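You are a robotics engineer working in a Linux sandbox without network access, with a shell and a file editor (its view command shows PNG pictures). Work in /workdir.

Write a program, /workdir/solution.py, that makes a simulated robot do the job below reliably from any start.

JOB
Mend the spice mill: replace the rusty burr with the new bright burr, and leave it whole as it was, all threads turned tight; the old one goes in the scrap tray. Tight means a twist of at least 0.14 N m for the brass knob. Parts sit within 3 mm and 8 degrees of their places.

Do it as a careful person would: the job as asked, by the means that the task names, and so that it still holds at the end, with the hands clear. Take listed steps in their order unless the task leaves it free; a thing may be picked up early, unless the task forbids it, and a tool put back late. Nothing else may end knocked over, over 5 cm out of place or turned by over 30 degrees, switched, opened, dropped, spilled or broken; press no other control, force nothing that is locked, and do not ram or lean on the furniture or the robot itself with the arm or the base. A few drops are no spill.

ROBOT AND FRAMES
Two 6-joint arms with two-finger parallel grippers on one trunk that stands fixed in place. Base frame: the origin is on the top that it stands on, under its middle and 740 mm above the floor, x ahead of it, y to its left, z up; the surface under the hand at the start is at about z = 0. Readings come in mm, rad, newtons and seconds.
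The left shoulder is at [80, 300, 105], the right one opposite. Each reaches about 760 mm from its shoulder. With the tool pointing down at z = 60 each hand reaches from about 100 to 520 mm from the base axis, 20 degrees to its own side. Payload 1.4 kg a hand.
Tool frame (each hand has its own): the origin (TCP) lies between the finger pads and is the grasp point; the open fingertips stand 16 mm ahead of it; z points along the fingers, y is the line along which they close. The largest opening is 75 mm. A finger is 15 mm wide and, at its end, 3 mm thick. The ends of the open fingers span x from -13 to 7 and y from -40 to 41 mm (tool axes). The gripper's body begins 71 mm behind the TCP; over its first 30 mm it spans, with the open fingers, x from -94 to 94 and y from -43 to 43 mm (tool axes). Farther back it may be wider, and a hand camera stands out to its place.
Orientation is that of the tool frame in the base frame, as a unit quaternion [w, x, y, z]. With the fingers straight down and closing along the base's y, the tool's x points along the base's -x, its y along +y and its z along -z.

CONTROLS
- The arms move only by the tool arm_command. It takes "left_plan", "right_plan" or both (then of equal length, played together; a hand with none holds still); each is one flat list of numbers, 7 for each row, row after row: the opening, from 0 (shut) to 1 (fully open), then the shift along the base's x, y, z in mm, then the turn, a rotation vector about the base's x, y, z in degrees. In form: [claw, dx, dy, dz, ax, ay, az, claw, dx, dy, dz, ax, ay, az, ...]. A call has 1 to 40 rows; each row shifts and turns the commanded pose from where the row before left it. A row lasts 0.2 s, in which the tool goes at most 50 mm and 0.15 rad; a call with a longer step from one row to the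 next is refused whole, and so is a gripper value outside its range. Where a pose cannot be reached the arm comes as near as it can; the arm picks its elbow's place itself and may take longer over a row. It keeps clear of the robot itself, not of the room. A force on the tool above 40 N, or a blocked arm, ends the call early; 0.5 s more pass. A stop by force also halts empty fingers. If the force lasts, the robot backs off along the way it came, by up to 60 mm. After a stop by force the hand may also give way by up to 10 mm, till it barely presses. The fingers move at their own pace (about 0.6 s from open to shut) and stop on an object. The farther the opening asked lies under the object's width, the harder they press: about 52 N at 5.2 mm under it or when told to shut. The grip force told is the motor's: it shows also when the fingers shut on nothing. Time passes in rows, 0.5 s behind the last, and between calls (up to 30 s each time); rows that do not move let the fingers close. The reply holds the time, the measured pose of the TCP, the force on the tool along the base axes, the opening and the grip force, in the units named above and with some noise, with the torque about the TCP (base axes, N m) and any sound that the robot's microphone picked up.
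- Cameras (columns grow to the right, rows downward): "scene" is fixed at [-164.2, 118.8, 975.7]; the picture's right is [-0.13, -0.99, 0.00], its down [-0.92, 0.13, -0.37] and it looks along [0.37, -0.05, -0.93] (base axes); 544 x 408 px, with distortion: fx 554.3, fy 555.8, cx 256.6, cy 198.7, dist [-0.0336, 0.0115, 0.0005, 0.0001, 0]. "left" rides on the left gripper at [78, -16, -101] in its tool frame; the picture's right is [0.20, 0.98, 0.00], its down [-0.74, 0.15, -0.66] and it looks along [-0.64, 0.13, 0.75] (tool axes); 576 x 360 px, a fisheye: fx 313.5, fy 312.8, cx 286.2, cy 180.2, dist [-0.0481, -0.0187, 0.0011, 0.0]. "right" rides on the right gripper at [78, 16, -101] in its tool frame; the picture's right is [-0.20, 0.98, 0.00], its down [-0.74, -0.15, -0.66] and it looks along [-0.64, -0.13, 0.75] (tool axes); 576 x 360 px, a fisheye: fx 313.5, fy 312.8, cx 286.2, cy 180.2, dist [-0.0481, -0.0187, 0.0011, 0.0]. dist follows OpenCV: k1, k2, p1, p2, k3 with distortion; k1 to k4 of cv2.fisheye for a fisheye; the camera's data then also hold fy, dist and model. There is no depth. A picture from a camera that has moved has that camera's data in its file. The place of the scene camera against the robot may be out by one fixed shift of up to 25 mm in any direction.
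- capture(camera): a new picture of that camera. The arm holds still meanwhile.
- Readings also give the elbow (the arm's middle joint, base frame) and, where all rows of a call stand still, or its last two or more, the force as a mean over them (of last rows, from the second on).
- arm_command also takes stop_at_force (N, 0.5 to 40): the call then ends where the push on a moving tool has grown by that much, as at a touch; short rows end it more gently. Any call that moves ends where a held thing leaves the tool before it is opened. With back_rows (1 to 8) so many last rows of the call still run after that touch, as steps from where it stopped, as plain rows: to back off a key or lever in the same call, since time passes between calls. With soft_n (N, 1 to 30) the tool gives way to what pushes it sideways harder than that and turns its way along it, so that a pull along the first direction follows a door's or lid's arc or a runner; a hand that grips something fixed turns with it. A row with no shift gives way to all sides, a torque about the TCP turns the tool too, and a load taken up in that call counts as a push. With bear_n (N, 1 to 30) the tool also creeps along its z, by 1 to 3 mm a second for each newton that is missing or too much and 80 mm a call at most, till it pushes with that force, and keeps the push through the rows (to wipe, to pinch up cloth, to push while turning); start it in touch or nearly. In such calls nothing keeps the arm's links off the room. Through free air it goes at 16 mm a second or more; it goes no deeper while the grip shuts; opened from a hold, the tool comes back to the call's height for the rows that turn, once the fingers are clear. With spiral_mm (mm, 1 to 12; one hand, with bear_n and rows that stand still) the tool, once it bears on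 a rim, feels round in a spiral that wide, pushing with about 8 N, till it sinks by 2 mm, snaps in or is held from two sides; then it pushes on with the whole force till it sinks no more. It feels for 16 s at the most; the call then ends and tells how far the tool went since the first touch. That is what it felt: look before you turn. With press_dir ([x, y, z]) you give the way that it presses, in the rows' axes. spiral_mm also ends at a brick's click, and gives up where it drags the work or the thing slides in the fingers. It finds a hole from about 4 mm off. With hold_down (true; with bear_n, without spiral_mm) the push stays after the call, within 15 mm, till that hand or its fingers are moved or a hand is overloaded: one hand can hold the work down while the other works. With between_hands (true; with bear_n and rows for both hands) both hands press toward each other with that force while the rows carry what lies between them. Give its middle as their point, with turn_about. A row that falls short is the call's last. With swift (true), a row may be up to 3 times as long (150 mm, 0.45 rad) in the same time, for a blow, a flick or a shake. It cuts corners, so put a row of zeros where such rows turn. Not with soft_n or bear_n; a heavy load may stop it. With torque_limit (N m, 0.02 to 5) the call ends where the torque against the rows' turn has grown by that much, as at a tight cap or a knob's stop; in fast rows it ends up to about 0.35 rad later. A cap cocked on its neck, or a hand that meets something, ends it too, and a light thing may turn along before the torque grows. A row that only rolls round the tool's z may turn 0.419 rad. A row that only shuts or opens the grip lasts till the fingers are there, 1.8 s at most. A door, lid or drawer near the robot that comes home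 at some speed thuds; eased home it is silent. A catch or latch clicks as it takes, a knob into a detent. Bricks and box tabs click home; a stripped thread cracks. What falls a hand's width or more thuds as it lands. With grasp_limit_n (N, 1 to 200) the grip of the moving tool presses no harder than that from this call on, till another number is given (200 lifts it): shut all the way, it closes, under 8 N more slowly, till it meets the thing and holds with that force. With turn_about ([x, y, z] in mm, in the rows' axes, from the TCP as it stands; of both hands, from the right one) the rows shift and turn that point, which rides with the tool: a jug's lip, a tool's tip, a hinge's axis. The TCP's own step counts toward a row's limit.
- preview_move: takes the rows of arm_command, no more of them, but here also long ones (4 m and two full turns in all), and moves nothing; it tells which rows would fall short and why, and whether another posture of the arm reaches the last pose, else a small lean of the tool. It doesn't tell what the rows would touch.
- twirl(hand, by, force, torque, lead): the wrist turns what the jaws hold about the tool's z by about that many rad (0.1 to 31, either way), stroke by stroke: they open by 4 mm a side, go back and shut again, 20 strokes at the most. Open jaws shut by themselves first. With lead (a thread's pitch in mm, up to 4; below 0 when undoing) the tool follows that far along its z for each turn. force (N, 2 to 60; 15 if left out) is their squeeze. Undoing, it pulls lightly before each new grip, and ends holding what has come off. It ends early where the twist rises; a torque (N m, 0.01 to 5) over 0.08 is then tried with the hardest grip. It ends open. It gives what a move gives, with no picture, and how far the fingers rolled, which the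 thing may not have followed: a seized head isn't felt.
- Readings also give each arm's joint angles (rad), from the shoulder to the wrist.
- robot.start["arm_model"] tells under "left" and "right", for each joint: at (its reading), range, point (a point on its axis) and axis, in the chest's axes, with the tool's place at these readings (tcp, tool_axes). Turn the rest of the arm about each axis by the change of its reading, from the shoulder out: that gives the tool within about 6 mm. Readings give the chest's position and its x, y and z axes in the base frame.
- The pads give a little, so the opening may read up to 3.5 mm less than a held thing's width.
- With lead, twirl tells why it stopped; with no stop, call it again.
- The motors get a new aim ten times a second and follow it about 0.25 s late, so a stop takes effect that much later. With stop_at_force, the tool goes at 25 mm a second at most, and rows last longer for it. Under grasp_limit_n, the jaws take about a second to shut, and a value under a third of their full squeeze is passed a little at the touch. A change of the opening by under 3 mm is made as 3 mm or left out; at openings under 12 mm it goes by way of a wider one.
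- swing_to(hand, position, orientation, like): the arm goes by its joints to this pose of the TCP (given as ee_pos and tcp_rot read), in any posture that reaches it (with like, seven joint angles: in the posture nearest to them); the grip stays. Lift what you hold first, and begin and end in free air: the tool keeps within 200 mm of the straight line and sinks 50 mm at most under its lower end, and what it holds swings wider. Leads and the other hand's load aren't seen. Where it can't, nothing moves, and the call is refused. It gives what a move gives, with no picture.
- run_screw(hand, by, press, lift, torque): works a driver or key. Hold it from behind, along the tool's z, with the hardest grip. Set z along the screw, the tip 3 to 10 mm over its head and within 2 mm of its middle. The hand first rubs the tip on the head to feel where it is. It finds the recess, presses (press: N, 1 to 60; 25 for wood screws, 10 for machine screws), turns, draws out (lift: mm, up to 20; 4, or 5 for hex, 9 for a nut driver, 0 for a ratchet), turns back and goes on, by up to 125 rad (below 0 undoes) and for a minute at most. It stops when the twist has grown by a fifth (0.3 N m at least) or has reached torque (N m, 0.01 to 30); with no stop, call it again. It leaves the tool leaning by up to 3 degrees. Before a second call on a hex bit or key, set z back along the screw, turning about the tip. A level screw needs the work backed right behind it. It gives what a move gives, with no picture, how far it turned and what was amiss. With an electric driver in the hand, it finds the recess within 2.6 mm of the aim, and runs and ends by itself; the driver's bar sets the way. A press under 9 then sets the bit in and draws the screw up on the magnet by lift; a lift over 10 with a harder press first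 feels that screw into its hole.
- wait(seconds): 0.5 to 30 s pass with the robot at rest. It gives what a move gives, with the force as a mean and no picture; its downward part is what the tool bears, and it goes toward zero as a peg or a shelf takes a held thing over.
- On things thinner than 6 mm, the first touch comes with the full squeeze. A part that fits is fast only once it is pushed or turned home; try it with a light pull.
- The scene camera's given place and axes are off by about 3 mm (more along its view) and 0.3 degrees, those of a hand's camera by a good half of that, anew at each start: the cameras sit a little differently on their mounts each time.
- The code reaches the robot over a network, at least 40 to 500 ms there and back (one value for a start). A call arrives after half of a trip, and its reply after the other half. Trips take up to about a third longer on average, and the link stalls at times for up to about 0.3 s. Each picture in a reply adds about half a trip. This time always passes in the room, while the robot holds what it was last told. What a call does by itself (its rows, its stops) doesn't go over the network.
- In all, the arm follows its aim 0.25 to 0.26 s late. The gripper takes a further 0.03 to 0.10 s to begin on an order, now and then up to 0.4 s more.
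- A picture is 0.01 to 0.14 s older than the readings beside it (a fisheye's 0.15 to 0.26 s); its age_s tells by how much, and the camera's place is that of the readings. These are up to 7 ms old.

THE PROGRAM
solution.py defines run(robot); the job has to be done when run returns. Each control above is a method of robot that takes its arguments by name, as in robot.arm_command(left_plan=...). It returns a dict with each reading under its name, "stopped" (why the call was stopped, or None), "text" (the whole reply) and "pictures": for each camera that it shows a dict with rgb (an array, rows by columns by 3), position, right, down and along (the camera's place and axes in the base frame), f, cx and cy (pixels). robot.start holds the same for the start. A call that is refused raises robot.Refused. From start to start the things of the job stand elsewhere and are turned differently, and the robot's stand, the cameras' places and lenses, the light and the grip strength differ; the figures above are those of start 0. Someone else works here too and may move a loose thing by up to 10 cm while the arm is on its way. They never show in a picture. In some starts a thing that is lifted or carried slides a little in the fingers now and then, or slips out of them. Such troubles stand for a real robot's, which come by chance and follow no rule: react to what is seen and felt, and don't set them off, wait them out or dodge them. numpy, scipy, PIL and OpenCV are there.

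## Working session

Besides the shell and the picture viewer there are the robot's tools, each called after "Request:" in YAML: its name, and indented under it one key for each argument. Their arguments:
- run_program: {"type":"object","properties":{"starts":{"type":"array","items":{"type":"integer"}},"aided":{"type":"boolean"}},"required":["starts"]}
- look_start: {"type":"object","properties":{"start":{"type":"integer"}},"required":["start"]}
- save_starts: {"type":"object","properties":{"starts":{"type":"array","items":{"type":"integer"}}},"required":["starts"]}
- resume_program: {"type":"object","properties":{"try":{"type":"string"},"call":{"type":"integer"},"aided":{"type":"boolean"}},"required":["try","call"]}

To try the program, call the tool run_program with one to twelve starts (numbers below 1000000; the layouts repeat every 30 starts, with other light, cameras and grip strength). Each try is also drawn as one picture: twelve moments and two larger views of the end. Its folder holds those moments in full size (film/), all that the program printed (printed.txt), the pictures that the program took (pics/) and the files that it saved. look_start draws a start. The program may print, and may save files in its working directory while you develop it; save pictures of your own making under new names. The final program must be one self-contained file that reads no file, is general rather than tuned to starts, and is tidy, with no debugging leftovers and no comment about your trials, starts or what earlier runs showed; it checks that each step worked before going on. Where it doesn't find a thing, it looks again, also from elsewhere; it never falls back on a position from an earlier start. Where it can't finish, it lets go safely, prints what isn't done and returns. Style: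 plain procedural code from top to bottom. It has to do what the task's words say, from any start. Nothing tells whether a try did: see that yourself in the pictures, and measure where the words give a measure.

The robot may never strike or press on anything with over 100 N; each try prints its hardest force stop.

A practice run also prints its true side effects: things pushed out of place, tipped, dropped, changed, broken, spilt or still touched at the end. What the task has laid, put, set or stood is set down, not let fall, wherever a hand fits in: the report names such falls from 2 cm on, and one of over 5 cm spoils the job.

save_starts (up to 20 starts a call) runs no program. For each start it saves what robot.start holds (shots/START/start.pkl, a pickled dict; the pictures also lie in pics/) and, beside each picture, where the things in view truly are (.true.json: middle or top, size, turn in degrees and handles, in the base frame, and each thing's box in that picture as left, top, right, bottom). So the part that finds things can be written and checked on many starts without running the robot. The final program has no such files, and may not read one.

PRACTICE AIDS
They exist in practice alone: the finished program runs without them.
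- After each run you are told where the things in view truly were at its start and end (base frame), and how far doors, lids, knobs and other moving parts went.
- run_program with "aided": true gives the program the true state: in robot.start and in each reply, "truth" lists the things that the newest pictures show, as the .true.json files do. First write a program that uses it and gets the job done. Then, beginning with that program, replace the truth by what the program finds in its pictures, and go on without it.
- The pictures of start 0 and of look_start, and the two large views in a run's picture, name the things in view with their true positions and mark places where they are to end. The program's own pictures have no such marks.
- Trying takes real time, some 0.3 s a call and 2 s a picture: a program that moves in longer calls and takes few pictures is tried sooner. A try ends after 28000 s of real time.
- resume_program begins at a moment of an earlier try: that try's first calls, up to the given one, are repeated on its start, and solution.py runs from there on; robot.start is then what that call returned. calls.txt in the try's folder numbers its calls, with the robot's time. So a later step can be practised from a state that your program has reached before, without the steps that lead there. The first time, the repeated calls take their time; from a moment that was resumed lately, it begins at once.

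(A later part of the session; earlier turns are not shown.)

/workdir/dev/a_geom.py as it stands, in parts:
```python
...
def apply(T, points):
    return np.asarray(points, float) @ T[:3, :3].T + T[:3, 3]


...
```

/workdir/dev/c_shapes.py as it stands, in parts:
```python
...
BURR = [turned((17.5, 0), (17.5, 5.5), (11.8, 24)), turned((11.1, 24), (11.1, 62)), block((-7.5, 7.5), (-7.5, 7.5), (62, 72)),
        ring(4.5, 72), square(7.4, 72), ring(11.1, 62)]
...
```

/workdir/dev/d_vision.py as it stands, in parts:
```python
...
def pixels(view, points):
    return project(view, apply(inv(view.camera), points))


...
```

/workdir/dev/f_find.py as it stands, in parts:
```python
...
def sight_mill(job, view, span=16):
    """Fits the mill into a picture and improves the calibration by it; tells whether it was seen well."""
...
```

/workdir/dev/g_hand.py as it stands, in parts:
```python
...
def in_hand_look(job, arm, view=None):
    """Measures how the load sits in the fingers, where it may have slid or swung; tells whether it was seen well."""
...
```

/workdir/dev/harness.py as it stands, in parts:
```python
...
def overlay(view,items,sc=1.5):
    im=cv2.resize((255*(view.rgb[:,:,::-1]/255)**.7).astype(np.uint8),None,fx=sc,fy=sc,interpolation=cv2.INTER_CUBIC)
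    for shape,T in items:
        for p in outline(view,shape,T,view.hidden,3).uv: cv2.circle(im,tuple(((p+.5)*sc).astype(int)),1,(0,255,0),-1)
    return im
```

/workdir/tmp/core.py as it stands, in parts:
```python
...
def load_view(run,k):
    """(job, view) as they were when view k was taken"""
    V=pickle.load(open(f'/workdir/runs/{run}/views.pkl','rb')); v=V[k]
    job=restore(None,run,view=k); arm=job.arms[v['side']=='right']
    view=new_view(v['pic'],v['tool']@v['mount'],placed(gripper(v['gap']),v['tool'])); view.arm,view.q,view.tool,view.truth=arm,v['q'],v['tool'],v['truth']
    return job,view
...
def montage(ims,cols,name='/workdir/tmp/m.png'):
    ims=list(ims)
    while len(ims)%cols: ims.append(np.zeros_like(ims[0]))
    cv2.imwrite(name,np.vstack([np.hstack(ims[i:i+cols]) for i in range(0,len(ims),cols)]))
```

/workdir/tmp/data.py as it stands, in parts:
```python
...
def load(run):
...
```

```bash
cd /workdir && cat dev/harness.py && cat tmp/ed.py tmp/core.py tmp/tl.py && ls tmp runs | head -150 && ls -la
```

```text
# ---- development harness
import pickle, time, traceback
np.set_printoptions(suppress=True, linewidth=200, precision=2)
LOG=[]; DBG=open('dbg.txt','w'); VIEWS=[]; STATE={}; TAP=None; JOB=None
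def dbg(*a): print(*a,file=DBG); DBG.flush()
class Tap:
    def __init__(s,robot): s._r=robot; s.start=robot.start; s.Refused=robot.Refused; s.n=0; s.truth={}; s.t=0; s._t(robot.start)
    def _t(s,r):
        s.t=r.get('time_s',s.t)
        for t in r.get('truth') or []:
            if 'centre' in t: s.truth[t['name']]=t
    def __getattr__(s,name):
        f=getattr(s._r,name)
        def g(**kw):
            r=f(**kw); s.n+=1; s._t(r); LOG.append((name,kw,{k:v for k,v in r.items() if k!='pictures'}))
            if r.get('stopped'): dbg(f'   #{s.n} STOP',r['stopped'][:110])
            return r
        return g
def ang(T):
    a=Rotation.from_matrix(T[:3,:3]@np.diag([-1.,1,-1])).as_euler('ZYX',degrees=True); return np.round([a[0],-a[1],a[2]],1)
def fmt(x):
    if isinstance(x,np.ndarray) and x.shape==(4,4): return f"<{x[0,3]:.1f} {x[1,3]:.1f} {x[2,3]:.1f} y{heading(x[:3,0]):.1f} t{tilt(x):.1f}>"
    if isinstance(x,SimpleNamespace):
        if hasattr(x,'support'): return f"fit{fmt(x.T)} s{x.support:.2f} n{x.count}"
        if hasattr(x,'lens'): return f"view{getattr(x,'n','')}"
        if hasattr(x,'cost'): return f"{x.arm.side} cost {x.cost:.1f} H{fmt(x.in_hand)}"
        return getattr(x,'name',None) or getattr(x,'side','')
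    if isinstance(x,(float,np.floating)): return f"{x:.2f}"
    if isinstance(x,(tuple,list)): return '('+' '.join(fmt(i) for i in x[:4])+')'
    if isinstance(x,np.ndarray): return str(x) if x.size<7 else ''
    return getattr(x,'__name__',str(x))
def truth(name):
    t=[v for k,v in TAP.truth.items() if name.split()[0] in k and name.split()[-1] in k]
    return f"TRUE {t[0]['centre']} y{t[0]['yaw']} t{t[0]['tilt']}" if t else ''
DEPTH=[0]
def traced(name,enter=False):
    f=globals().get(name)
    if f is None: return
    def g(*a,**k):
        head=f"{name}({' '.join(fmt(x) for x in a if fmt(x))[:70]})"
        if enter: dbg(' '*DEPTH[0]+f"#{TAP.n} t{TAP.t:.0f} > {head}")
        DEPTH[0]+=1
        try: r=f(*a,**k)
        except Trouble as e: dbg(' '*DEPTH[0]+f"#{TAP.n} {name} TROUBLE {e}"); raise
        finally: DEPTH[0]-=1
        th=[x for x in a if isinstance(x,SimpleNamespace) and hasattr(x,'grips')]
        if (not enter or r is not None) and not (name=='sight_mill' and r) and not (name.startswith('spot_') and r is None): dbg(' '*DEPTH[0]+f"#{TAP.n} {head if not enter else '< '+name} = {fmt(r)}",truth(th[0].name) if th else '')
        return r
    g.__name__=name; globals()[name]=g
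_look=look
def look(arm):
    v=_look(arm); v.n=len(VIEWS)
    VIEWS.append(dict(tag=f'#{TAP.n}',side=arm.side,pic=v.lens,tool=v.tool,q=v.q,mount=arm.mount,gap=arm.gap,truth=dict(TAP.truth),state=snapshot())); return v
def snapshot():
    if JOB is None: return None
    return dict(arms=[{k:(v.name if k=='load' and v else v) for k,v in vars(a).items() if k not in('robot','reply','open_view','lookouts','cameras')} for a in JOB.arms],
        things={n:{k:v for k,v in vars(t).items() if k in('T','mounted','last_seen','in_hand','width')} for n,t in vars(JOB.things).items()},
        job={k:v for k,v in vars(JOB).items() if k not in('robot','arms','things','sightings')},sightings=[(s[0].side,*s[1:]) for s in JOB.sightings])
def restore(robot,run,call=None,view=None):
    V=pickle.load(open(f'/workdir/runs/{run}/views.pkl','rb')); st=V[view]['state'] if call is None else pickle.load(open(f'/workdir/runs/{run}/state.pkl','rb'))[call]
    start=pickle.load(open(f'/workdir/runs/{run}/log.pkl','rb'))[0]
    job=new_job(SimpleNamespace(start=start)); vars(job).update(st['job'])
    for n,t in st['things'].items(): vars(getattr(job.things,n)).update(t)
    for a,d in zip(job.arms,st['arms']):
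        vars(a).update(d); a.robot=robot; a.load=next((t for t in vars(job.things).values() if t.name==d['load']),None)
        w=[v for v in V if v['side']==a.side][0]; a.open_view=new_view(w['pic'],w['tool']@w['mount'],placed(gripper(w['gap']),w['tool']))
        if call is not None: plan_lookouts(a); take_reading(a,robot.start)
    job.sightings=[(job.arms[s[0]=='right'],*s[1:]) for s in st['sightings']]
    return job
def checkpoint(tag): STATE[TAP.n]=snapshot(); dbg(f'== {tag} at call {TAP.n}')
_new_job=new_job
def new_job(robot):
    global JOB; JOB=_new_job(robot); return JOB
for _n in 'find_mill study_mill find_tray find pick set_down unscrew_knob take_off_crank scrap_rusty_burr fit_burr fit_crank fit_knob start_thread tighten stand_up fetch make_safe inspect turn_crank_back'.split(): traced(_n,True)
for _n in 'sight_mill spot_tray spot_bore spot_thing square_yaw choose_grasp choose_place relocate in_hand_look foot lower seen_on_mill crank_turn sight_knob'.split(): traced(_n)
_attempt=globals().get('attempt')
def attempt(job,step,*a): checkpoint(step.__name__); return _attempt(job,step,*a)
_run=globals().get('run')
def run(robot):
    global TAP; TAP=Tap(robot)
    try: (globals().get('main') or _run)(TAP)
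    except Exception: dbg(traceback.format_exc()); print(traceback.format_exc()[-200:])
    finally:
        dbg('END',TAP.n,TAP.t,'cpu',time.process_time())
        pickle.dump((robot.start,LOG),open('log.pkl','wb')); pickle.dump(VIEWS,open('views.pkl','wb')); pickle.dump(STATE,open('state.pkl','wb'))
def overlay(view,items,sc=1.5):
    im=cv2.resize((255*(view.rgb[:,:,::-1]/255)**.7).astype(np.uint8),None,fx=sc,fy=sc,interpolation=cv2.INTER_CUBIC)
    for shape,T in items:
        for p in outline(view,shape,T,view.hidden,3).uv: cv2.circle(im,tuple(((p+.5)*sc).astype(int)),1,(0,255,0),-1)
    return im
def sub(f,a,b,cnt=1):
    f='/workdir/dev/'+f; s=open(f).read(); assert a in s,(f,a); open(f,'w').write(s.replace(a,b,cnt))
def cut(f,a,b,new):
    f='/workdir/dev/'+f; s=open(f).read(); i=s.index(a); j=s.index(b,i) if b else len(s); open(f,'w').write(s[:i]+new+s[j:])
A,B,C,D,E,F,G,H='a_geom.py b_arm.py c_shapes.py d_vision.py e_plan.py f_find.py g_hand.py h_job.py'.split()
import glob, pickle, os, sys
_src=''.join(open(f).read() for f in sorted(glob.glob('/workdir/dev/[a-h]_*.py')))+open('/workdir/dev/harness.py').read().replace("open('dbg.txt','w')","open('/dev/null','w')").replace("for _n in '","for _n in [] and '").replace("look=look","look=look")
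exec(_src)
def fake(start): return SimpleNamespace(start=start)
def load_view(run,k):
    """(job, view) as they were when view k was taken"""
    V=pickle.load(open(f'/workdir/runs/{run}/views.pkl','rb')); v=V[k]
    job=restore(None,run,view=k); arm=job.arms[v['side']=='right']
    view=new_view(v['pic'],v['tool']@v['mount'],placed(gripper(v['gap']),v['tool'])); view.arm,view.q,view.tool,view.truth=arm,v['q'],v['tool'],v['truth']
    return job,view
def calls(run): return pickle.load(open(f'/workdir/runs/{run}/log.pkl','rb'))[1]
def montage(ims,cols,name='/workdir/tmp/m.png'):
    ims=list(ims)
    while len(ims)%cols: ims.append(np.zeros_like(ims[0]))
    cv2.imwrite(name,np.vstack([np.hstack(ims[i:i+cols]) for i in range(0,len(ims),cols)]))
# tl.py run first last name... : truth over calls
import pickle,sys,numpy as np
from scipy.spatial.transform import Rotation as R
st,L=pickle.load(open(f'/workdir/runs/{sys.argv[1]}/log.pkl','rb'))
for i,(n,kw,r) in enumerate(L):
    if int(sys.argv[2])<=i+1<=int(sys.argv[3]):
        side='left' if 'left_plan' in kw or kw.get('camera')=='left' else 'right'
        s=f"{i+1} {n[:3]} {side[0]}"
        if side+'_ee_pos' in r:
            w,x,y,z=r[side+'_tcp_rot']; a=R.from_matrix(R.from_quat([x,y,z,w]).as_matrix()@np.diag([-1.,1,-1])).as_euler('ZYX',degrees=True)
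            s+=f" t{r['time_s']:.0f} {np.round(r[side+'_ee_pos']).astype(int)} y{a[0]:.0f} l{-a[1]:.0f} g{r[side+'_finger_gap']:.1f} tz{r[side+'_wrist_torque'][2]:.2f}"
        for t in r.get('truth') or []:
            if any(k in t['name'] for k in sys.argv[4:]) and 'centre' in t: s+=f" | {t['name'].split()[-1 if 'burr' not in t['name'] else 0]} {[round(c) for c in t['centre']]} y{t['yaw']:.0f} t{t['tilt']}"
        print(s)
runs:
002_start1
004_start4
005_start4
006_start16
006_start20
006_start4
007_start4
008_start16
008_start4
008_start9
009_start4
010_start4
011_start4
012_start4
013_start4
014_start4
015_start4
016_start4
017_start4
018_start4
019_start4
020_start4
022_start0
022_start1
022_start10
022_start15
022_start2
022_start20
022_start25
022_start26
022_start5
022_start8
023_start4
024_start4
025_start4
026_start0
026_start1
026_start10
026_start13
026_start25
026_start7

tmp:
a.png
a1.py
a10.py
a11.py
a12.py
a13.py
a14.py
a2.py
a3.py
a4.py
a5.py
a6.py
a7.py
a8.py
a9.py
an2.py
an4.py
b.png
ba0.pkl
ba0.py
ba1.py
cmd.py
core.py
data.py
det.py
dim.py
ed.py
err0.py
err1.py
fing.py
kin.py
kp.py
lay.py
m.png
m1.png
m2.png
mock.py
mont.py
mount.py
mount2.py
ov.py
ov0.png
ov1.png
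ov2.png
ov3.png
ov4.png
t1.py
t2.py
t3.py
t4.py
t5.py
t6.py
tl.py
v1.py
vm.py
zoom.py
total 116
drwxr-xr-x  9 agent agent  4096 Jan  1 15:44 .
drwxr-xr-x 22 root  root   4096 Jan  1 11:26 ..
-rw-r--r--  1 agent agent     0 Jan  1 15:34 dbg.txt
drwxr-xr-x  2 agent agent  4096 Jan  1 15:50 dev
drwxr-xr-x  2 agent agent  4096 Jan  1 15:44 dev_old
-rwxr-xr-x  1 agent agent    61 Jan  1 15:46 mk.sh
drwxr-xr-x  2 agent agent  4096 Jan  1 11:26 pics
drwxr-xr-x 43 agent agent  4096 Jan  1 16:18 runs
drwxr-xr-x 41 agent agent  4096 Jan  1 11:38 shots
-rw-r--r--  1 agent agent 75371 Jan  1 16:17 solution.py
drwxr-xr-x  3 agent agent  4096 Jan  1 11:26 start0
drwxr-xr-x  2 agent agent  4096 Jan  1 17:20 tmp
```

```bash
cd /workdir && cat tmp/a6.py tmp/lay.py && python3 tmp/lay.py | head -40; for r in runs/026_start1 runs/026_start7 runs/026_start10; do echo == $r; cat $r/printed.txt | head -20; ls $r; done
```

```text
exec(open('/workdir/tmp/core.py').read())
from multiprocessing import Pool
exec(os.environ.get('PRE',''))
CEN={'knob':(0,0,10),'crank':(34,0,20.5)}
def one(run):
    V=pickle.load(open(f'/workdir/runs/{run}/views.pkl','rb')); seen={}; out=[]
    mill=np.array(V[0]['truth']['brass knob']['centre'])*(1,1,0)
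    for k,v in enumerate(V):
        st=v['state']; 
        if st is None or st['job']['mill'] is None: continue
        a=st['arms'][v['side']=='right']
        if not a['load'] or (run=='025_start4' and a['load']=='crank'): continue
        key={'bright burr':'bright','rusty burr':'rusty'}.get(a['load'],a['load'])
        if key not in os.environ.get('ONLY',key): continue
        if np.linalg.norm((v['tool']@st['things'][key]['in_hand'])[:2,3]-st['job']['mill'][:2,3])>15 or seen.get(key,0)>=3: continue
        seen[key]=seen.get(key,0)+1
        job,view=load_view(run,k); arm=view.arm; th=arm.load; H=th.in_hand.copy(); t0=time.time()
        f=in_hand_look(job,arm,view); t=[x for n,x in view.truth.items() if th.name.split()[0] in n][0]; t0=time.time()-t0
        ok=sight_mill(job,view); T=view.tool@th.in_hand
        c=CEN.get(th.name,(0,0,36)); eye=view.camera[:3,3]; los=unit(apply(T,c)-eye)
        fw=unit(los*(1,1,0)); B=np.array([fw,np.cross(UP,fw),UP]); e=apply(T,c)-job.mill[:3,3]*(1,1,0)-(np.array(t['centre'])-mill)
        out.append((key,B@e,f"{run[4:]} {k} {key} {H[:3,3].round(1)}>{th.in_hand[:3,3].round(1)} s{f.support:.2f} {ok} err {(B@e).round(1)} tilt {tilt(T):.1f}/{t['tilt']} dyaw {wrap(heading(T[:3,0])-t['yaw'],90):.0f} {t0:.1f}s"))
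    return out
R=sum(Pool(2).map(one,sys.argv[1:]),[])
for key in('bright','crank','knob'):
    E=np.array([e for k,e,s in R if k==key])
    if len(E): print(key,len(E),E.mean(0),E.std(0))
    if not os.environ.get('Q'): print('\n'.join(s for k,e,s in R if k==key and (key=='bright' or np.abs(e).max()>1.5)))
import pickle,json,glob,numpy as np,cv2
def layouts():
    out={}
    for d in sorted(glob.glob('/workdir/shots/*'),key=lambda d:int(d.split('/')[-1])):
        s=int(d.split('/')[-1]); L=out.setdefault(s%30,{})
        for f in glob.glob(d+'/pics/*.true.json'):
            j=json.load(open(f)); j=j if isinstance(j,list) else j.get('things',j)
            for t in j:
                if 'centre' in t: L[t['name']]=t
    return out
if __name__=='__main__':
    L=layouts(); ims=[]
    for k in range(30):
        l=L[k]; im=np.full((300,300,3),255,np.uint8); P=lambda x,y:(int(150-y*.36),int(280-x*.36))
        for n,c in (('mill leaflet',(150,150,150)),('scrap tray',(200,100,0))):
            if n in l:
                t=l[n]; a=np.radians(t['yaw']); R=np.array([[np.cos(a),-np.sin(a)],[np.sin(a),np.cos(a)]]); pts=np.array([[1,1],[1,-1],[-1,-1],[-1,1]])*np.array(t['size'][:2])/2@R.T+t['centre'][:2]
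                cv2.polylines(im,[np.array([P(*p) for p in pts])],True,c,2)
        for n,c,r in (('rusty burr',(0,0,200),52),('brass knob',(0,0,200),52),('bright burr',(0,150,0),18)):
            if n in l: cv2.circle(im,P(*l[n]['centre'][:2]),int(r*.36),c,-1)
        for p in ((0,0),(60,300),(60,-300)): cv2.circle(im,P(*p),16,(0,0,0),1)
        for x in (200,300,400): cv2.line(im,P(x,-400),P(x,-370),(0,0,0))
        cv2.putText(im,str(k),(3,16),0,.6,(0,0,0)); cv2.rectangle(im,(0,0),(299,299),(0,0,0)); ims.append(im)
        print(k,[ (l[n]['centre'][:2],l[n]['yaw']) if n in l else None for n in ('brass knob','bright burr','scrap tray','mill leaflet')])
    cv2.imwrite('tmp/m.png',np.vstack([np.hstack(ims[i:i+6]) for i in range(0,30,6)]))
0 [([135.0, 80.0], -90.0), ([243.0, 201.0], -22.0), ([158.0, -58.0], 78.0), ([436.0, 152.0], -87.0)]
1 [([235.0, -70.0], -90.0), ([262.0, 189.0], 48.0), ([324.0, -160.0], -90.0), ([530.0, -54.0], -86.0)]
2 [([235.0, 30.0], -90.0), ([112.0, 4.0], 27.0), ([255.0, -110.0], -92.0), ([571.0, 170.0], -97.0)]
3 [([235.0, 30.0], -90.0), ([152.0, 142.0], -168.0), ([187.0, -103.0], 136.0), ([492.0, -45.0], -87.0)]
4 [([235.0, 30.0], -90.0), ([207.0, 135.0], -97.0), ([185.0, -91.0], -140.0), ([562.0, 23.0], -78.0)]
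5 [([235.0, 130.0], -90.0), ([77.0, 105.0], -23.0), ([267.0, 6.0], 174.0), ([603.0, 150.0], -95.0)]
6 [([235.0, 130.0], -90.0), ([215.0, 315.0], -7.0), ([240.0, -70.0], -90.0), ([505.0, 256.0], -91.0)]
7 [([185.0, -20.0], -90.0), ([161.0, 112.0], 42.0), ([177.0, -144.0], -177.0), ([471.0, 41.0], -84.0)]
8 [([185.0, 80.0], -90.0), ([34.0, 164.0], -96.0), ([190.0, -120.0], -90.0), ([532.0, 197.0], -85.0)]
9 [([185.0, 30.0], -90.0), ([160.0, 204.0], 173.0), ([180.0, -110.0], -27.0), ([544.0, 111.0], -84.0)]
10 [([185.0, 130.0], -90.0), ([245.0, 328.0], -45.0), ([190.0, -70.0], -90.0), ([515.0, 3.0], -104.0)]
11 [([235.0, 30.0], -90.0), ([110.0, -12.0], 100.0), ([240.0, -170.0], -90.0), ([524.0, -91.0], -95.0)]
12 [([235.0, -70.0], -90.0), ([243.0, 82.0], 139.0), ([261.0, -201.0], 100.0), ([603.0, -12.0], -89.0)]
13 [([185.0, 80.0], -90.0), ([289.0, 57.0], 107.0), ([190.0, -120.0], -90.0), ([487.0, 117.0], -78.0)]
14 [([235.0, 30.0], -90.0), ([95.0, 16.0], 51.0), ([255.0, -111.0], -140.0), ([548.0, 135.0], -105.0)]
15 [([185.0, 80.0], -90.0), ([254.0, -13.0], -12.0), ([190.0, -120.0], -90.0), ([511.0, 17.0], -96.0)]
16 [([235.0, 30.0], -90.0), ([337.0, 192.0], -127.0), ([279.0, -93.0], 117.0), ([518.0, -6.0], -94.0)]
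17 [([235.0, -20.0], -90.0), ([228.0, 140.0], -116.0), ([198.0, -157.0], 95.0), ([528.0, 83.0], -73.0)]
18 [([185.0, 80.0], -90.0), ([297.0, 73.0], 78.0), ([190.0, -120.0], -90.0), ([489.0, -39.0], -86.0)]
19 [([235.0, 80.0], -90.0), ([79.0, 120.0], -71.0), ([240.0, -120.0], -90.0), ([518.0, 58.0], -107.0)]
20 [([185.0, -20.0], -90.0), ([312.0, 240.0], 52.0), ([196.0, -136.0], 9.0), ([496.0, -75.0], -84.0)]
21 [([235.0, 30.0], -90.0), ([121.0, 53.0], 96.0), ([240.0, -170.0], -90.0), ([533.0, -11.0], -75.0)]
22 [([235.0, 30.0], -90.0), ([247.0, 168.0], -33.0), ([240.0, -170.0], -90.0), ([607.0, 75.0], -87.0)]
23 [([235.0, 30.0], -90.0), ([116.0, 83.0], 159.0), ([271.0, -108.0], 115.0), ([500.0, 129.0], -101.0)]
24 [([235.0, 30.0], -90.0), ([340.0, 133.0], 100.0), ([285.0, -91.0], -58.0), ([543.0, 163.0], -82.0)]
25 [([235.0, 80.0], -90.0), ([160.0, 93.0], -67.0), ([167.0, -41.0], 120.0), ([539.0, -40.0], -81.0)]
26 [([235.0, 30.0], -90.0), ([333.0, 8.0], -116.0), ([240.0, -170.0], -90.0), ([577.0, 24.0], -104.0)]
27 [([235.0, 80.0], -90.0), ([205.0, 184.0], -99.0), ([207.0, -37.0], -24.0), ([574.0, 27.0], -78.0)]
28 [([185.0, 80.0], -90.0), ([222.0, 210.0], -130.0), ([190.0, -120.0], -90.0), ([522.0, 184.0], -89.0)]
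29 [([235.0, 30.0], -90.0), ([44.0, 130.0], 74.0), ([240.0, -170.0], -90.0), ([564.0, 155.0], -75.0)]
== runs/026_start1
calls.txt
dbg.txt
film
film.png
log.pkl
pics
printed.txt
solution.py
state.pkl
views.pkl
== runs/026_start7
the knob slipped out of the fingers; trying again
the crank does not come up; trying again
the crank does not come up; trying again
the crank does not come up; trying again
the crank does not come up; trying again
the crank does not come up; trying again
)
                                                                ~~~~~~~~^^^^^^^^^^^^^
  File "solution.py", line 1569, in attempt
    raise Trouble(step.__name__)
<run_path>.Trouble: take_off_crank

calls.txt
dbg.txt
film
film.png
log.pkl
pics
printed.txt
solution.py
state.pkl
views.pkl
== runs/026_start10
the bright burr is not seen in its seat; trying again
the bright burr is not seen in its seat; trying again
the bright burr is not seen in its seat; trying again
the bright burr is not seen in its seat; trying again
the bright burr is not seen in its seat; trying again
tep,*a)
                                                                ~~~~~~~~^^^^^^^^^^^^^
  File "solution.py", line 1569, in attempt
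    raise Trouble(step.__name__)
<run_path>.Trouble: fit_burr

calls.txt
dbg.txt
film
film.png
log.pkl
pics
printed.txt
solution.py
state.pkl
views.pkl
```

```bash
cd /workdir && cp -r dev dev_bak1 && cat runs/026_start1/dbg.txt | cut -c1-190
```

```text
== survey at call 6
#6 t10 > find_mill()
#16 < find_mill = (view2 view3 view4 view5) 
#16 t42 > study_mill()
 #29 crank_turn((view6 view7 view8 view9)) = -90.17 
#29 < study_mill = (view6 view7 view8 view9) 
#29 t78 > find_tray((view2 view3 view4 view5))
 #29 spot_tray(view10) = <322.0 -162.0 0.0 y88.0 t0.0> 
 #33 spot_tray(view12) = <314.0 -164.0 0.0 y92.0 t0.0> 
#33 t94 > find(bright burr (view2 view3 view4 view5))
 #33 spot_bore(view5) = <259.0 189.0 0.0 y0.0 t0.0> 
 #36 spot_bore(view13) = <258.0 189.0 0.0 y0.0 t0.0> 
 #36 square_yaw(view13 <258.0 189.0 0.0 y0.0 t0.0> (   )) = fit<258.2 189.3 -2.6 y40.5 t0.8> s0.55 n209 
== unscrew_knob at call 36
#36 t101 > unscrew_knob()
 #42 sight_knob(right) = True 
 #133 choose_place(right knob <-0.0 -0.0 21.5 y180.0 t180.0> ((1.44 [ 100. -120.    0.]) ) = <140.0 20.0 0.0 y76.0 t0.0> TRUE [238.0, -67.0, 151.0] y-56.0 t0
 #133 t369 > set_down(right <140.0 20.0 0.0 y76.0 t0.0>)
  #135 in_hand_look(right) = fit<139.8 22.0 27.7 y76.3 t0.6> s0.83 n191 
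   #140 foot(right) = <140.7 20.8 2.2 y75.8 t0.2> 
  #140 lower(right <140.0 20.0 0.0 y76.0 t0.0>) = 2.21 
  #140 foot(right) = <140.7 20.8 2.2 y75.8 t0.2> 
  #143 relocate(knob view17) = True TRUE [146.0, 22.0, 10.0] y-134.0 t0
== take_off_crank at call 143
#143 t387 > take_off_crank()
 #148 crank_turn((view18 view19)) = -92.72 
 #148 t398 > pick(crank (0 10 20 30) <lambda>)
  #148 choose_grasp(crank (0 10 20 30) <lambda> None) = right cost 2.7 H<0.0 0.0 16.5 y0.0 t180.0> TRUE [233.0, -105.0, 123.0] y-93.0 t5
 #156 < pick = right TRUE [233.0, -105.0, 123.0] y-92.0 t5
 #156 foot(right) = <232.3 -72.2 104.0 y-92.6 t0.0> 
 #157 choose_place(right crank <0.3 0.4 16.2 y0.2 t179.8> ((1.58 [ 100. -120.    0.]) (2.) = <280.0 -300.0 0.0 y179.9 t0.0> TRUE [234.0, -103.0, 157.0] y-92.0 t5
 #157 t419 > set_down(right <280.0 -300.0 0.0 y179.9 t0.0>)
  #159 in_hand_look(right) = fit<280.4 -300.1 27.8 y180.0 t4.9> s0.83 n282 
   #163 foot(right) = <280.3 -299.9 0.6 y179.9 t0.3> 
  #163 lower(right <280.0 -300.0 0.0 y179.9 t0.0>) = 0.64 
  #163 foot(right) = <280.3 -299.9 0.6 y179.9 t0.3> 
  #166 relocate(crank view22) = True TRUE [248.0, -295.0, 21.0] y180.0 t0
== scrap_rusty_burr at call 166
#166 t435 > scrap_rusty_burr()
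 #166 t435 > find_tray()
  #169 spot_tray(view23) = <322.0 -164.0 0.0 y88.0 t0.0> 
  #171 spot_tray(view24) = <320.0 -164.0 0.0 y92.0 t0.0> 
 #171 t447 > pick(rusty burr (20 15 25 30) serves)
   #171 choose_place(right rusty burr <16.4 0.0 45.1 y-28.9 t160.0> ((0 [ 320. -164.    4.]) = <320.0 -164.0 4.0 y-154.9 t0.0> TRUE [235.0, -69.0, 78.0] y-92.0 t0
  #171 choose_grasp(rusty burr (20 15 25 30) serves None) = right cost 1.9 H<16.4 0.0 45.1 y-28.9 t160.0> TRUE [235.0, -69.0, 78.0] y-92.0 t0
 #179 < pick = right TRUE [235.0, -70.0, 78.0] y-99.0 t0
 #179 foot(right) = <231.9 -72.5 42.0 y-92.5 t0.0> 
 #180 choose_place(right rusty burr <15.8 -1.2 41.3 y-29.2 t159.7> ((0 [ 320. -164.    4.) = <320.0 -164.0 4.0 y-154.7 t0.0> TRUE [233.0, -71.0, 170.0] y-99.0 t1
 #180 t467 > set_down(right <320.0 -164.0 4.0 y-154.7 t0.0>)
  #182 in_hand_look(right) = fit<316.3 -164.5 25.9 y-158.0 t2.1> s0.66 n222 
   #187 foot(right) = <318.3 -169.1 3.2 y-153.8 t0.6> 
  #187 lower(right <320.0 -164.0 4.0 y-154.7 t0.0>) = -0.80 
  #187 foot(right) = <318.3 -169.1 3.2 y-153.8 t0.6> 
  #190 relocate(rusty burr view27) = True TRUE [320.0, -165.0, 40.0] y-156.0 t0
== fit_burr at call 190
#190 t484 > fit_burr()
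 #190 t484 > pick(bright burr (18 12 24 30) yaws)
  #190 choose_grasp(bright burr (18 12 24 30) yaws None) = left cost 1.0 H<14.8 0.0 45.7 y108.6 t162.0> TRUE [262.0, 189.0, 36.0] y48.0 t0
   #194 spot_bore(view28) = <261.0 186.0 0.0 y0.0 t0.0> 
   #194 square_yaw(view28 <261.0 186.0 0.0 y0.0 t0.0> (   )) = fit<262.0 186.0 -2.0 y44.9 t0.5> s0.65 n251 
  #194 relocate(bright burr view28) = True TRUE [262.0, 189.0, 36.0] y48.0 t0
 #200 < pick = left TRUE [263.0, 189.0, 36.0] y44.0 t0
 #205 in_hand_look(left) = fit<233.7 -71.8 137.7 y-2.9 t1.6> s0.66 n238 
 #211 foot(left) = <230.5 -69.9 124.7 y-0.2 t0.8> 
 #214 in_hand_look(left) = fit<231.2 -72.0 132.1 y-0.9 t1.6> s0.66 n238 
 #217 foot(left) = <233.5 -73.6 111.9 y-0.1 t0.4> 
  #219 foot(left) = <236.2 -79.7 51.8 y0.3 t4.1> 
 #219 lower(left <231.8 -72.3 42.0 y-0.2 t0.0>) = 9.82 
 #219 foot(left) = <236.2 -79.7 51.8 y0.3 t4.1> 
  #225 square_yaw(view32 <232.5 -72.0 42.0 y0.0 t0.0> ( )) = fit<232.9 -71.7 39.5 y4.6 t0.2> s0.69 n189 
  #227 square_yaw(view33 <232.4 -72.3 42.0 y0.0 t0.0> ( )) = fit<232.4 -73.6 39.8 y1.4 t0.3> s0.68 n214 
 #227 seen_on_mill(bright burr) = <232.4 -72.3 39.7 y-87.0 t0.0> TRUE [235.0, -70.0, 78.0] y3.0 t0
== fit_crank at call 227
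#227 t561 > fit_crank()
 #227 t561 > pick(crank (0 10 20 30) <lambda>)
  #227 choose_grasp(crank (0 10 20 30) <lambda> None) = right cost 0.3 H<0.0 -0.0 16.4 y0.0 t179.7> TRUE [248.0, -295.0, 21.0] y180.0 t0
  #230 relocate(crank view34) = True TRUE [248.0, -295.0, 21.0] y180.0 t0
 #236 < pick = right TRUE [248.0, -295.0, 21.0] y179.0 t0
 #241 in_hand_look(right) = fit<234.6 -71.3 132.7 y-87.7 t0.6> s0.82 n278 
 #248 foot(right) = <233.5 -71.4 103.8 y-86.1 t0.8> 
 #248 foot(right) = <233.5 -71.4 103.8 y-86.1 t0.8> 
 #248 foot(right) = <233.5 -71.4 103.8 y-86.1 t0.8> 
 #250 foot(right) = <232.4 -71.9 104.5 y-89.9 t0.6> 
== fit_knob at call 252
#252 t610 > fit_knob()
 #252 t610 > pick(knob (0) <lambda> (right))
  #252 choose_grasp(knob (0) <lambda> (right)) = right cost 0.8 H<-0.0 0.0 16.5 y178.6 t179.7> TRUE [146.0, 22.0, 10.0] y-134.0 t0
  #255 relocate(knob view37) = True TRUE [146.0, 22.0, 10.0] y-134.0 t0
 #262 < pick = right TRUE [146.0, 22.0, 10.0] y-134.0 t0
 #263 t629 > start_thread(right)
  #266 in_hand_look(right) = fit<232.4 -71.5 149.1 y157.1 t1.2> s0.68 n202 
  #273 foot(right) = <230.5 -72.1 127.8 y156.9 t1.0> 
 #279 sight_knob(right) = True 
   #348 STOP stopped in row 4 (right hand): the torque grew by the amount asked; the commanded pose is now the measured one
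 #350 t922 > tighten(right)
 #360 < tighten = True 
== turn_crank_back at call 361
#361 t940 > turn_crank_back()
 #366 crank_turn((view41 view42)) = -89.61 
END 368 959.7 cpu 16.896273573
```

View /workdir/runs/026_start1/film.png

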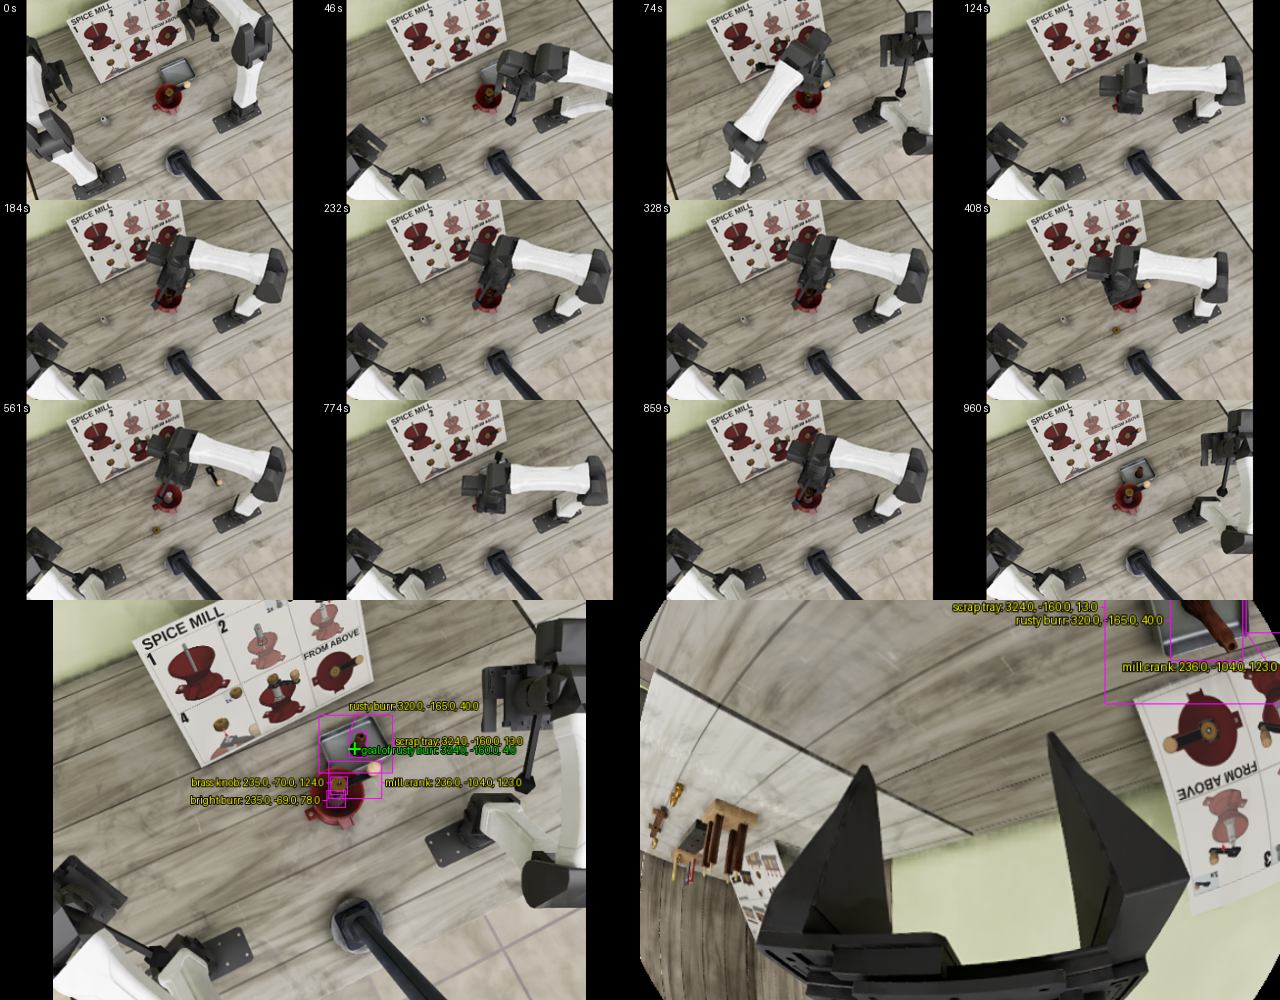

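```bash
cd /workdir && sed -n '/unscrew_knob at/,/take_off_crank at/p' runs/026_start7/dbg.txt | cut -c1-170; python3 tmp/tl.py 026_start7 40 75 knob | cut -c1-120; sed -n '/fit_burr at/,+40p' runs/026_start10/dbg.txt | cut -c1-170
```

```text
== unscrew_knob at call 37
#37 t106 > unscrew_knob()
 #43 sight_knob(right) = True 
 #102 choose_place(right knob <0.0 0.0 21.5 y180.0 t180.0> ((3.81 [ 180. -400.    0.]) (3) = <240.0 -260.0 0.0 y72.6 t0.0> TRUE [185.0, -20.0, 130.0] y70.0 t0
 #102 t296 > set_down(right <240.0 -260.0 0.0 y72.6 t0.0>)
   #103 STOP stopped in row 11 (right hand): the held thing left the tool; the commanded pose is now the measured one
  #103 set_down TROUBLE the knob slipped out of the fingers
 #103 unscrew_knob TROUBLE the knob slipped out of the fingers
#103 t299 > make_safe()
#105 t303 > unscrew_knob()
 #105 t303 > find(knob)
  #114 spot_bore(view19) = <161.0 116.0 0.0 y0.0 t0.0> 
  #116 spot_bore(view20) = <159.0 113.0 0.0 y0.0 t0.0> 
  #116 square_yaw(view20 <159.0 113.0 0.0 y0.0 t0.0> (   )) = fit<158.8 113.5 -1.3 y37.6 t0.5> s0.64 n171 
== take_off_crank at call 116
40 arm r t117 [184 -18 170] y-36 l-1 g43.9 tz0.08 | knob [185, -20, 124] y-90 t0
41 cap r | knob [185, -20, 124] y-90 t0
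42 arm r t119 [186 -20 139] y-35 l0 g43.9 tz-0.03 | knob [185, -20, 124] y-90 t0
43 cap r | knob [185, -20, 124] y-90 t0
44 arm r t122 [186 -17 138] y-35 l0 g43.9 tz-0.05 | knob [185, -20, 124] y-90 t0
45 arm r t123 [186 -18 137] y-34 l0 g43.9 tz-0.06 | knob [185, -20, 124] y-90 t0
46 arm r t125 [186 -18 137] y-34 l0 g29.2 tz-0.09 | knob [185, -20, 124] y-90 t0
47 arm r t132 [185 -17 140] y165 l0 g28.8 tz-0.09 | knob [185, -20, 125] y110 t0
48 arm r t133 [184 -18 141] y166 l-0 g28.8 tz-0.05 | knob [185, -20, 125] y110 t0
49 arm r t135 [184 -18 140] y166 l0 g28.8 tz-0.04 | knob [185, -20, 125] y110 t0
50 arm r t137 [185 -18 141] y166 l-0 g43.9 tz-0.02 | knob [185, -20, 125] y111 t0
51 arm r t144 [184 -19 138] y-35 l-0 g43.9 tz0.01 | knob [185, -20, 125] y111 t0
52 arm r t145 [183 -21 138] y-34 l-0 g43.9 tz-0.05 | knob [185, -20, 125] y111 t0
53 arm r t147 [184 -20 139] y-34 l-0 g43.9 tz-0.01 | knob [185, -20, 125] y111 t0
54 arm r t149 [185 -19 139] y-35 l0 g43.9 tz0.02 | knob [185, -20, 125] y111 t0
55 arm r t151 [187 -17 140] y-35 l0 g28.8 tz0.02 | knob [185, -20, 125] y110 t0
56 arm r t157 [186 -18 142] y165 l-0 g28.8 tz-0.06 | knob [185, -20, 126] y-51 t0
57 arm r t159 [186 -18 143] y165 l-0 g28.8 tz-0.05 | knob [185, -20, 126] y-50 t0
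58 arm r t160 [186 -18 143] y166 l-0 g28.8 tz-0.08 | knob [185, -20, 126] y-50 t0
59 arm r t162 [185 -18 142] y166 l0 g43.9 tz-0.07 | knob [185, -20, 126] y-50 t0
60 arm r t169 [188 -17 135] y-35 l0 g43.9 tz0.10 | knob [185, -20, 126] y-50 t0
61 arm r t171 [185 -17 138] y-35 l-0 g43.9 tz0.04 | knob [185, -20, 126] y-50 t0
62 arm r t172 [185 -17 138] y-35 l-0 g28.4 tz0.07 | knob [185, -20, 126] y-50 t0
63 arm r t179 [186 -18 141] y165 l-1 g28.4 tz-0.08 | knob [185, -20, 127] y150 t0
64 arm r t181 [186 -18 141] y166 l-1 g28.4 tz-0.05 | knob [185, -20, 127] y151 t0
65 arm r t182 [186 -18 141] y166 l-1 g28.4 tz-0.03 | knob [185, -20, 127] y151 t0
66 arm r t184 [186 -18 141] y166 l-1 g43.6 tz-0.03 | knob [185, -20, 127] y151 t0
67 arm r t191 [185 -18 140] y-35 l-1 g43.6 tz0.07 | knob [185, -20, 127] y151 t0
68 arm r t192 [186 -17 140] y-35 l-1 g29.2 tz0.04 | knob [185, -20, 127] y151 t0
69 arm r t199 [187 -18 143] y165 l-1 g28.8 tz-0.06 | knob [185, -20, 127] y-9 t0
70 arm r t201 [187 -19 143] y166 l-1 g28.8 tz-0.07 | knob [185, -20, 127] y-8 t0
71 arm r t202 [187 -19 143] y166 l-1 g28.8 tz-0.06 | knob [185, -20, 127] y-8 t0
72 arm r t204 [187 -18 143] y166 l-1 g43.9 tz-0.03 | knob [185, -20, 127] y-10 t0
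73 arm r t211 [185 -20 142] y-33 l-1 g43.9 tz0.03 | knob [185, -20, 127] y-10 t0
74 arm r t213 [185 -19 141] y-35 l-0 g43.9 tz0.06 | knob [185, -20, 127] y-10 t0
75 arm r t214 [186 -17 141] y-35 l-0 g28.8 tz0.01 | knob [185, -20, 127] y-10 t0
== fit_burr at call 191
#191 t482 > fit_burr()
 #191 t482 > pick(bright burr (18 12 24 30) yaws)
  #191 choose_grasp(bright burr (18 12 24 30) yaws None) = left cost 1.4 H<14.8 0.0 45.7 y90.0 t162.0> TRUE [245.0, 328.0, 36.0] y-45.0 t0
   #194 spot_bore(view36) = <242.0 332.0 0.0 y0.0 t0.0> 
   #194 square_yaw(view36 <242.0 332.0 0.0 y0.0 t0.0> (   )) = fit<244.0 332.7 -1.9 y47.7 t0.6> s0.64 n245 
  #194 relocate(bright burr view36) = True TRUE [245.0, 328.0, 36.0] y-45.0 t0
 #201 < pick = left TRUE [245.0, 329.0, 36.0] y-45.0 t1
 #206 in_hand_look(left) = fit<186.1 145.4 141.3 y-5.6 t22.5> s0.46 n301 
 #210 foot(left) = <183.0 131.6 125.5 y-0.1 t1.5> 
 #212 in_hand_look(left) = fit<183.7 114.8 132.9 y0.7 t14.5> s0.43 n309 
 #215 foot(left) = <182.6 130.8 125.5 y-0.5 t1.4> 
 #217 in_hand_look(left) = fit<184.4 146.5 139.9 y1.4 t22.3> s0.47 n302 
 #220 foot(left) = <184.6 131.3 125.5 y-0.3 t1.2> 
 #222 in_hand_look(left) = fit<182.9 144.8 141.3 y0.4 t21.9> s0.47 n295 
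 #226 foot(left) = <181.8 132.6 125.7 y-0.1 t1.5> 
 #228 in_hand_look(left) = fit<184.6 142.2 140.3 y1.3 t21.4> s0.48 n278 
 #231 foot(left) = <181.1 128.0 125.5 y-0.3 t1.5> 
 #233 in_hand_look(left) = fit<184.2 130.7 126.0 y-2.5 t2.5> s0.44 n302 
 #237 foot(left) = <180.3 131.1 125.6 y0.2 t1.2> 
 #239 in_hand_look(left) = fit<184.5 145.2 140.8 y-10.1 t21.6> s0.49 n304 
 #242 foot(left) = <183.7 133.3 125.5 y-0.7 t1.3> 
 #244 in_hand_look(left) = fit<183.3 146.0 140.4 y0.7 t22.0> s0.46 n297 
 #247 foot(left) = <186.0 127.7 113.7 y-0.8 t0.4> 
  #249 foot(left) = <185.6 125.5 51.9 y0.3 t2.4> 
 #249 lower(left <183.6 129.6 42.0 y-0.4 t0.0>) = 9.93 
 #249 foot(left) = <185.6 125.5 51.9 y0.3 t2.4> 
  #254 square_yaw(view46 <183.9 129.3 42.0 y0.0 t0.0> ( )) = fit<184.4 127.6 39.2 y-4.1 t0.9> s0.44 n218 
  #256 square_yaw(view47 <183.4 129.4 42.0 y0.0 t0.0> ( )) = fit<183.2 130.4 41.9 y82.8 t0.8> s0.41 n234 
  #258 square_yaw(view48 <181.2 130.3 42.0 y0.0 t0.0> ( )) = fit<183.1 130.4 42.2 y9.6 t0.5> s0.39 n189 
  #260 square_yaw(view49 <181.4 130.4 42.0 y0.0 t0.0> ( )) = fit<183.3 130.4 44.3 y55.4 t0.9> s0.41 n179 
 #260 seen_on_mill(bright burr) = None TRUE [185.0, 130.0, 88.0] y-93.0 t1
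 #260 fit_burr TROUBLE the bright burr is not seen in its seat
#260 t592 > make_safe()
#262 t594 > fit_burr()
  #264 square_yaw(view50 <181.1 130.6 42.0 y0.0 t0.0> ( )) = fit<180.5 130.2 43.7 y83.0 t0.6> s0.38 n247 
  #266 square_yaw(view51 <181.5 130.3 42.0 y0.0 t0.0> ( )) = fit<181.7 128.5 40.1 y-3.9 t1.0> s0.43 n222 
  #268 square_yaw(view52 <182.3 129.8 42.0 y0.0 t0.0> ( )) = fit<183.7 129.1 47.6 y-3.6 t0.5> s0.49 n231 
  #270 square_yaw(view53 <182.4 129.8 42.0 y0.0 t0.0> ( )) = fit<184.3 129.4 44.7 y45.5 t0.8> s0.41 n185 
 #270 seen_on_mill(bright burr) = None TRUE [185.0, 130.0, 88.0] y-93.0 t1
 #270 fit_burr TROUBLE the bright burr is not seen in its seat
```

```bash
cd /workdir && cat > tmp/b1.py <<'E'
exec(open('/workdir/tmp/core.py').read())
ims=[]
for run,k in (('026_start1',30),('026_start10',38),('026_start0',None),('026_start13',None)):
    V=pickle.load(open(f'/workdir/runs/{run}/views.pkl','rb'))
    ks=[i for i,v in enumerate(V) if v['state'] and v['state']['arms'][v['side']=='right']['load']=='bright burr']
    k=ks[1]; job,view=load_view(run,k); arm=view.arm
    f=in_hand_look(job,arm,view); sight_mill(job,view); T=view.tool@arm.load.in_hand
    im=overlay(view,[(BURR,T)],4); raw=overlay(view,[],4); c=(pixels(view,apply(T,(0,0,36)))*4).astype(int)
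    x0=max(c[0]-220,0); y0=int(np.clip(c[1]-330,0,1440-640))
    ims+= [im[y0:y0+640,x0:x0+440]]
    print(run,ks,f.support)
montage(ims,4)
E
python3 tmp/b1.py; ONLY=bright python3 tmp/a6.py 025_start4 026_start0 026_start1 026_start10 026_start13 026_start25
```

```text
026_start1 [29, 30, 31] 0.6708333333333333
026_start10 [37, 38, 39, 40, 41, 42, 43, 44, 45] 0.6117216117216118
026_start0 [35, 36] 0.5697211155378487
026_start13 [30, 31, 32, 33] 0.642023346303502
bright 15 [ 2.64  0.2  -1.29] [1.09 0.75 0.33]
start4 27 bright [16.5  1.1 44.3]>[17.4 -0.1 42.5] s0.66 True err [ 1.5 -0.2 -1.5] tilt 1.8/1 dyaw -2 0.2s
start4 28 bright [17.5 -0.3 42.2]>[17.4 -0.2 42.5] s0.63 True err [ 2.1  0.5 -1. ] tilt 0.3/1 dyaw -2 0.2s
start4 29 bright [17.4 -0.3 42.5]>[17.5 -0.  42.4] s0.66 True err [ 2.3  0.5 -1.2] tilt 1.1/1 dyaw -1 0.2s
start0 36 bright [15.8  0.1 45.4]>[15.1  0.2 45.4] s0.57 True err [ 1.3 -0.9 -1.1] tilt 1.8/1 dyaw 1 0.2s
start1 30 bright [14.6 -0.7 44.3]>[14.7  0.4 43.8] s0.67 True err [ 2.1  0.1 -0.8] tilt 1.6/1 dyaw -1 0.2s
start1 31 bright [14.7  0.4 43.8]>[16.   0.3 47.9] s0.70 True err [ 1.9  0.3 -0.6] tilt 0.2/1 dyaw -0 0.2s
start10 38 bright [18.   2.2 45.1]>[18.5 -0.3 45.8] s0.61 True err [ 1.8  0.2 -1.3] tilt 2.1/1 dyaw -3 0.2s
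start10 39 bright [18.   2.2 45.1]>[18.5 -0.3 45.7] s0.62 True err [ 4.2  1.9 -1.3] tilt 1.8/1 dyaw -3 0.2s
start10 40 bright [18.   2.2 45.1]>[18.4 -0.3 45.8] s0.62 True err [ 4.5  1.9 -1.3] tilt 2.2/1 dyaw -2 0.2s
start13 31 bright [ 8.8  2.9 41. ]>[ 8.5  0.1 42.8] s0.64 True err [ 2.2  0.  -1.7] tilt 1.5/0 dyaw -4 0.2s
start13 32 bright [ 8.8  2.9 41. ]>[ 8.3  0.1 43. ] s0.63 True err [ 4.4 -0.3 -1.3] tilt 1.5/0 dyaw -5 0.2s
start13 33 bright [ 8.8  2.9 41. ]>[ 8.5  0.2 42.4] s0.61 True err [ 3.8 -0.2 -1.4] tilt 0.9/1 dyaw -8 0.2s
start25 30 bright [15.7 -3.  54.7]>[17.5  0.2 54.7] s0.64 True err [ 1.8 -0.1 -2. ] tilt 1.9/1 dyaw 5 0.2s
start25 31 bright [15.7 -3.  54.7]>[17.7  0.2 54.5] s0.63 True err [ 2.1 -0.3 -1.3] tilt 1.9/1 dyaw 4 0.2s
start25 32 bright [15.7 -3.  54.7]>[17.7  0.4 55.6] s0.63 True err [ 3.6 -0.4 -1.7] tilt 3.6/1 dyaw 3 0.2s
```

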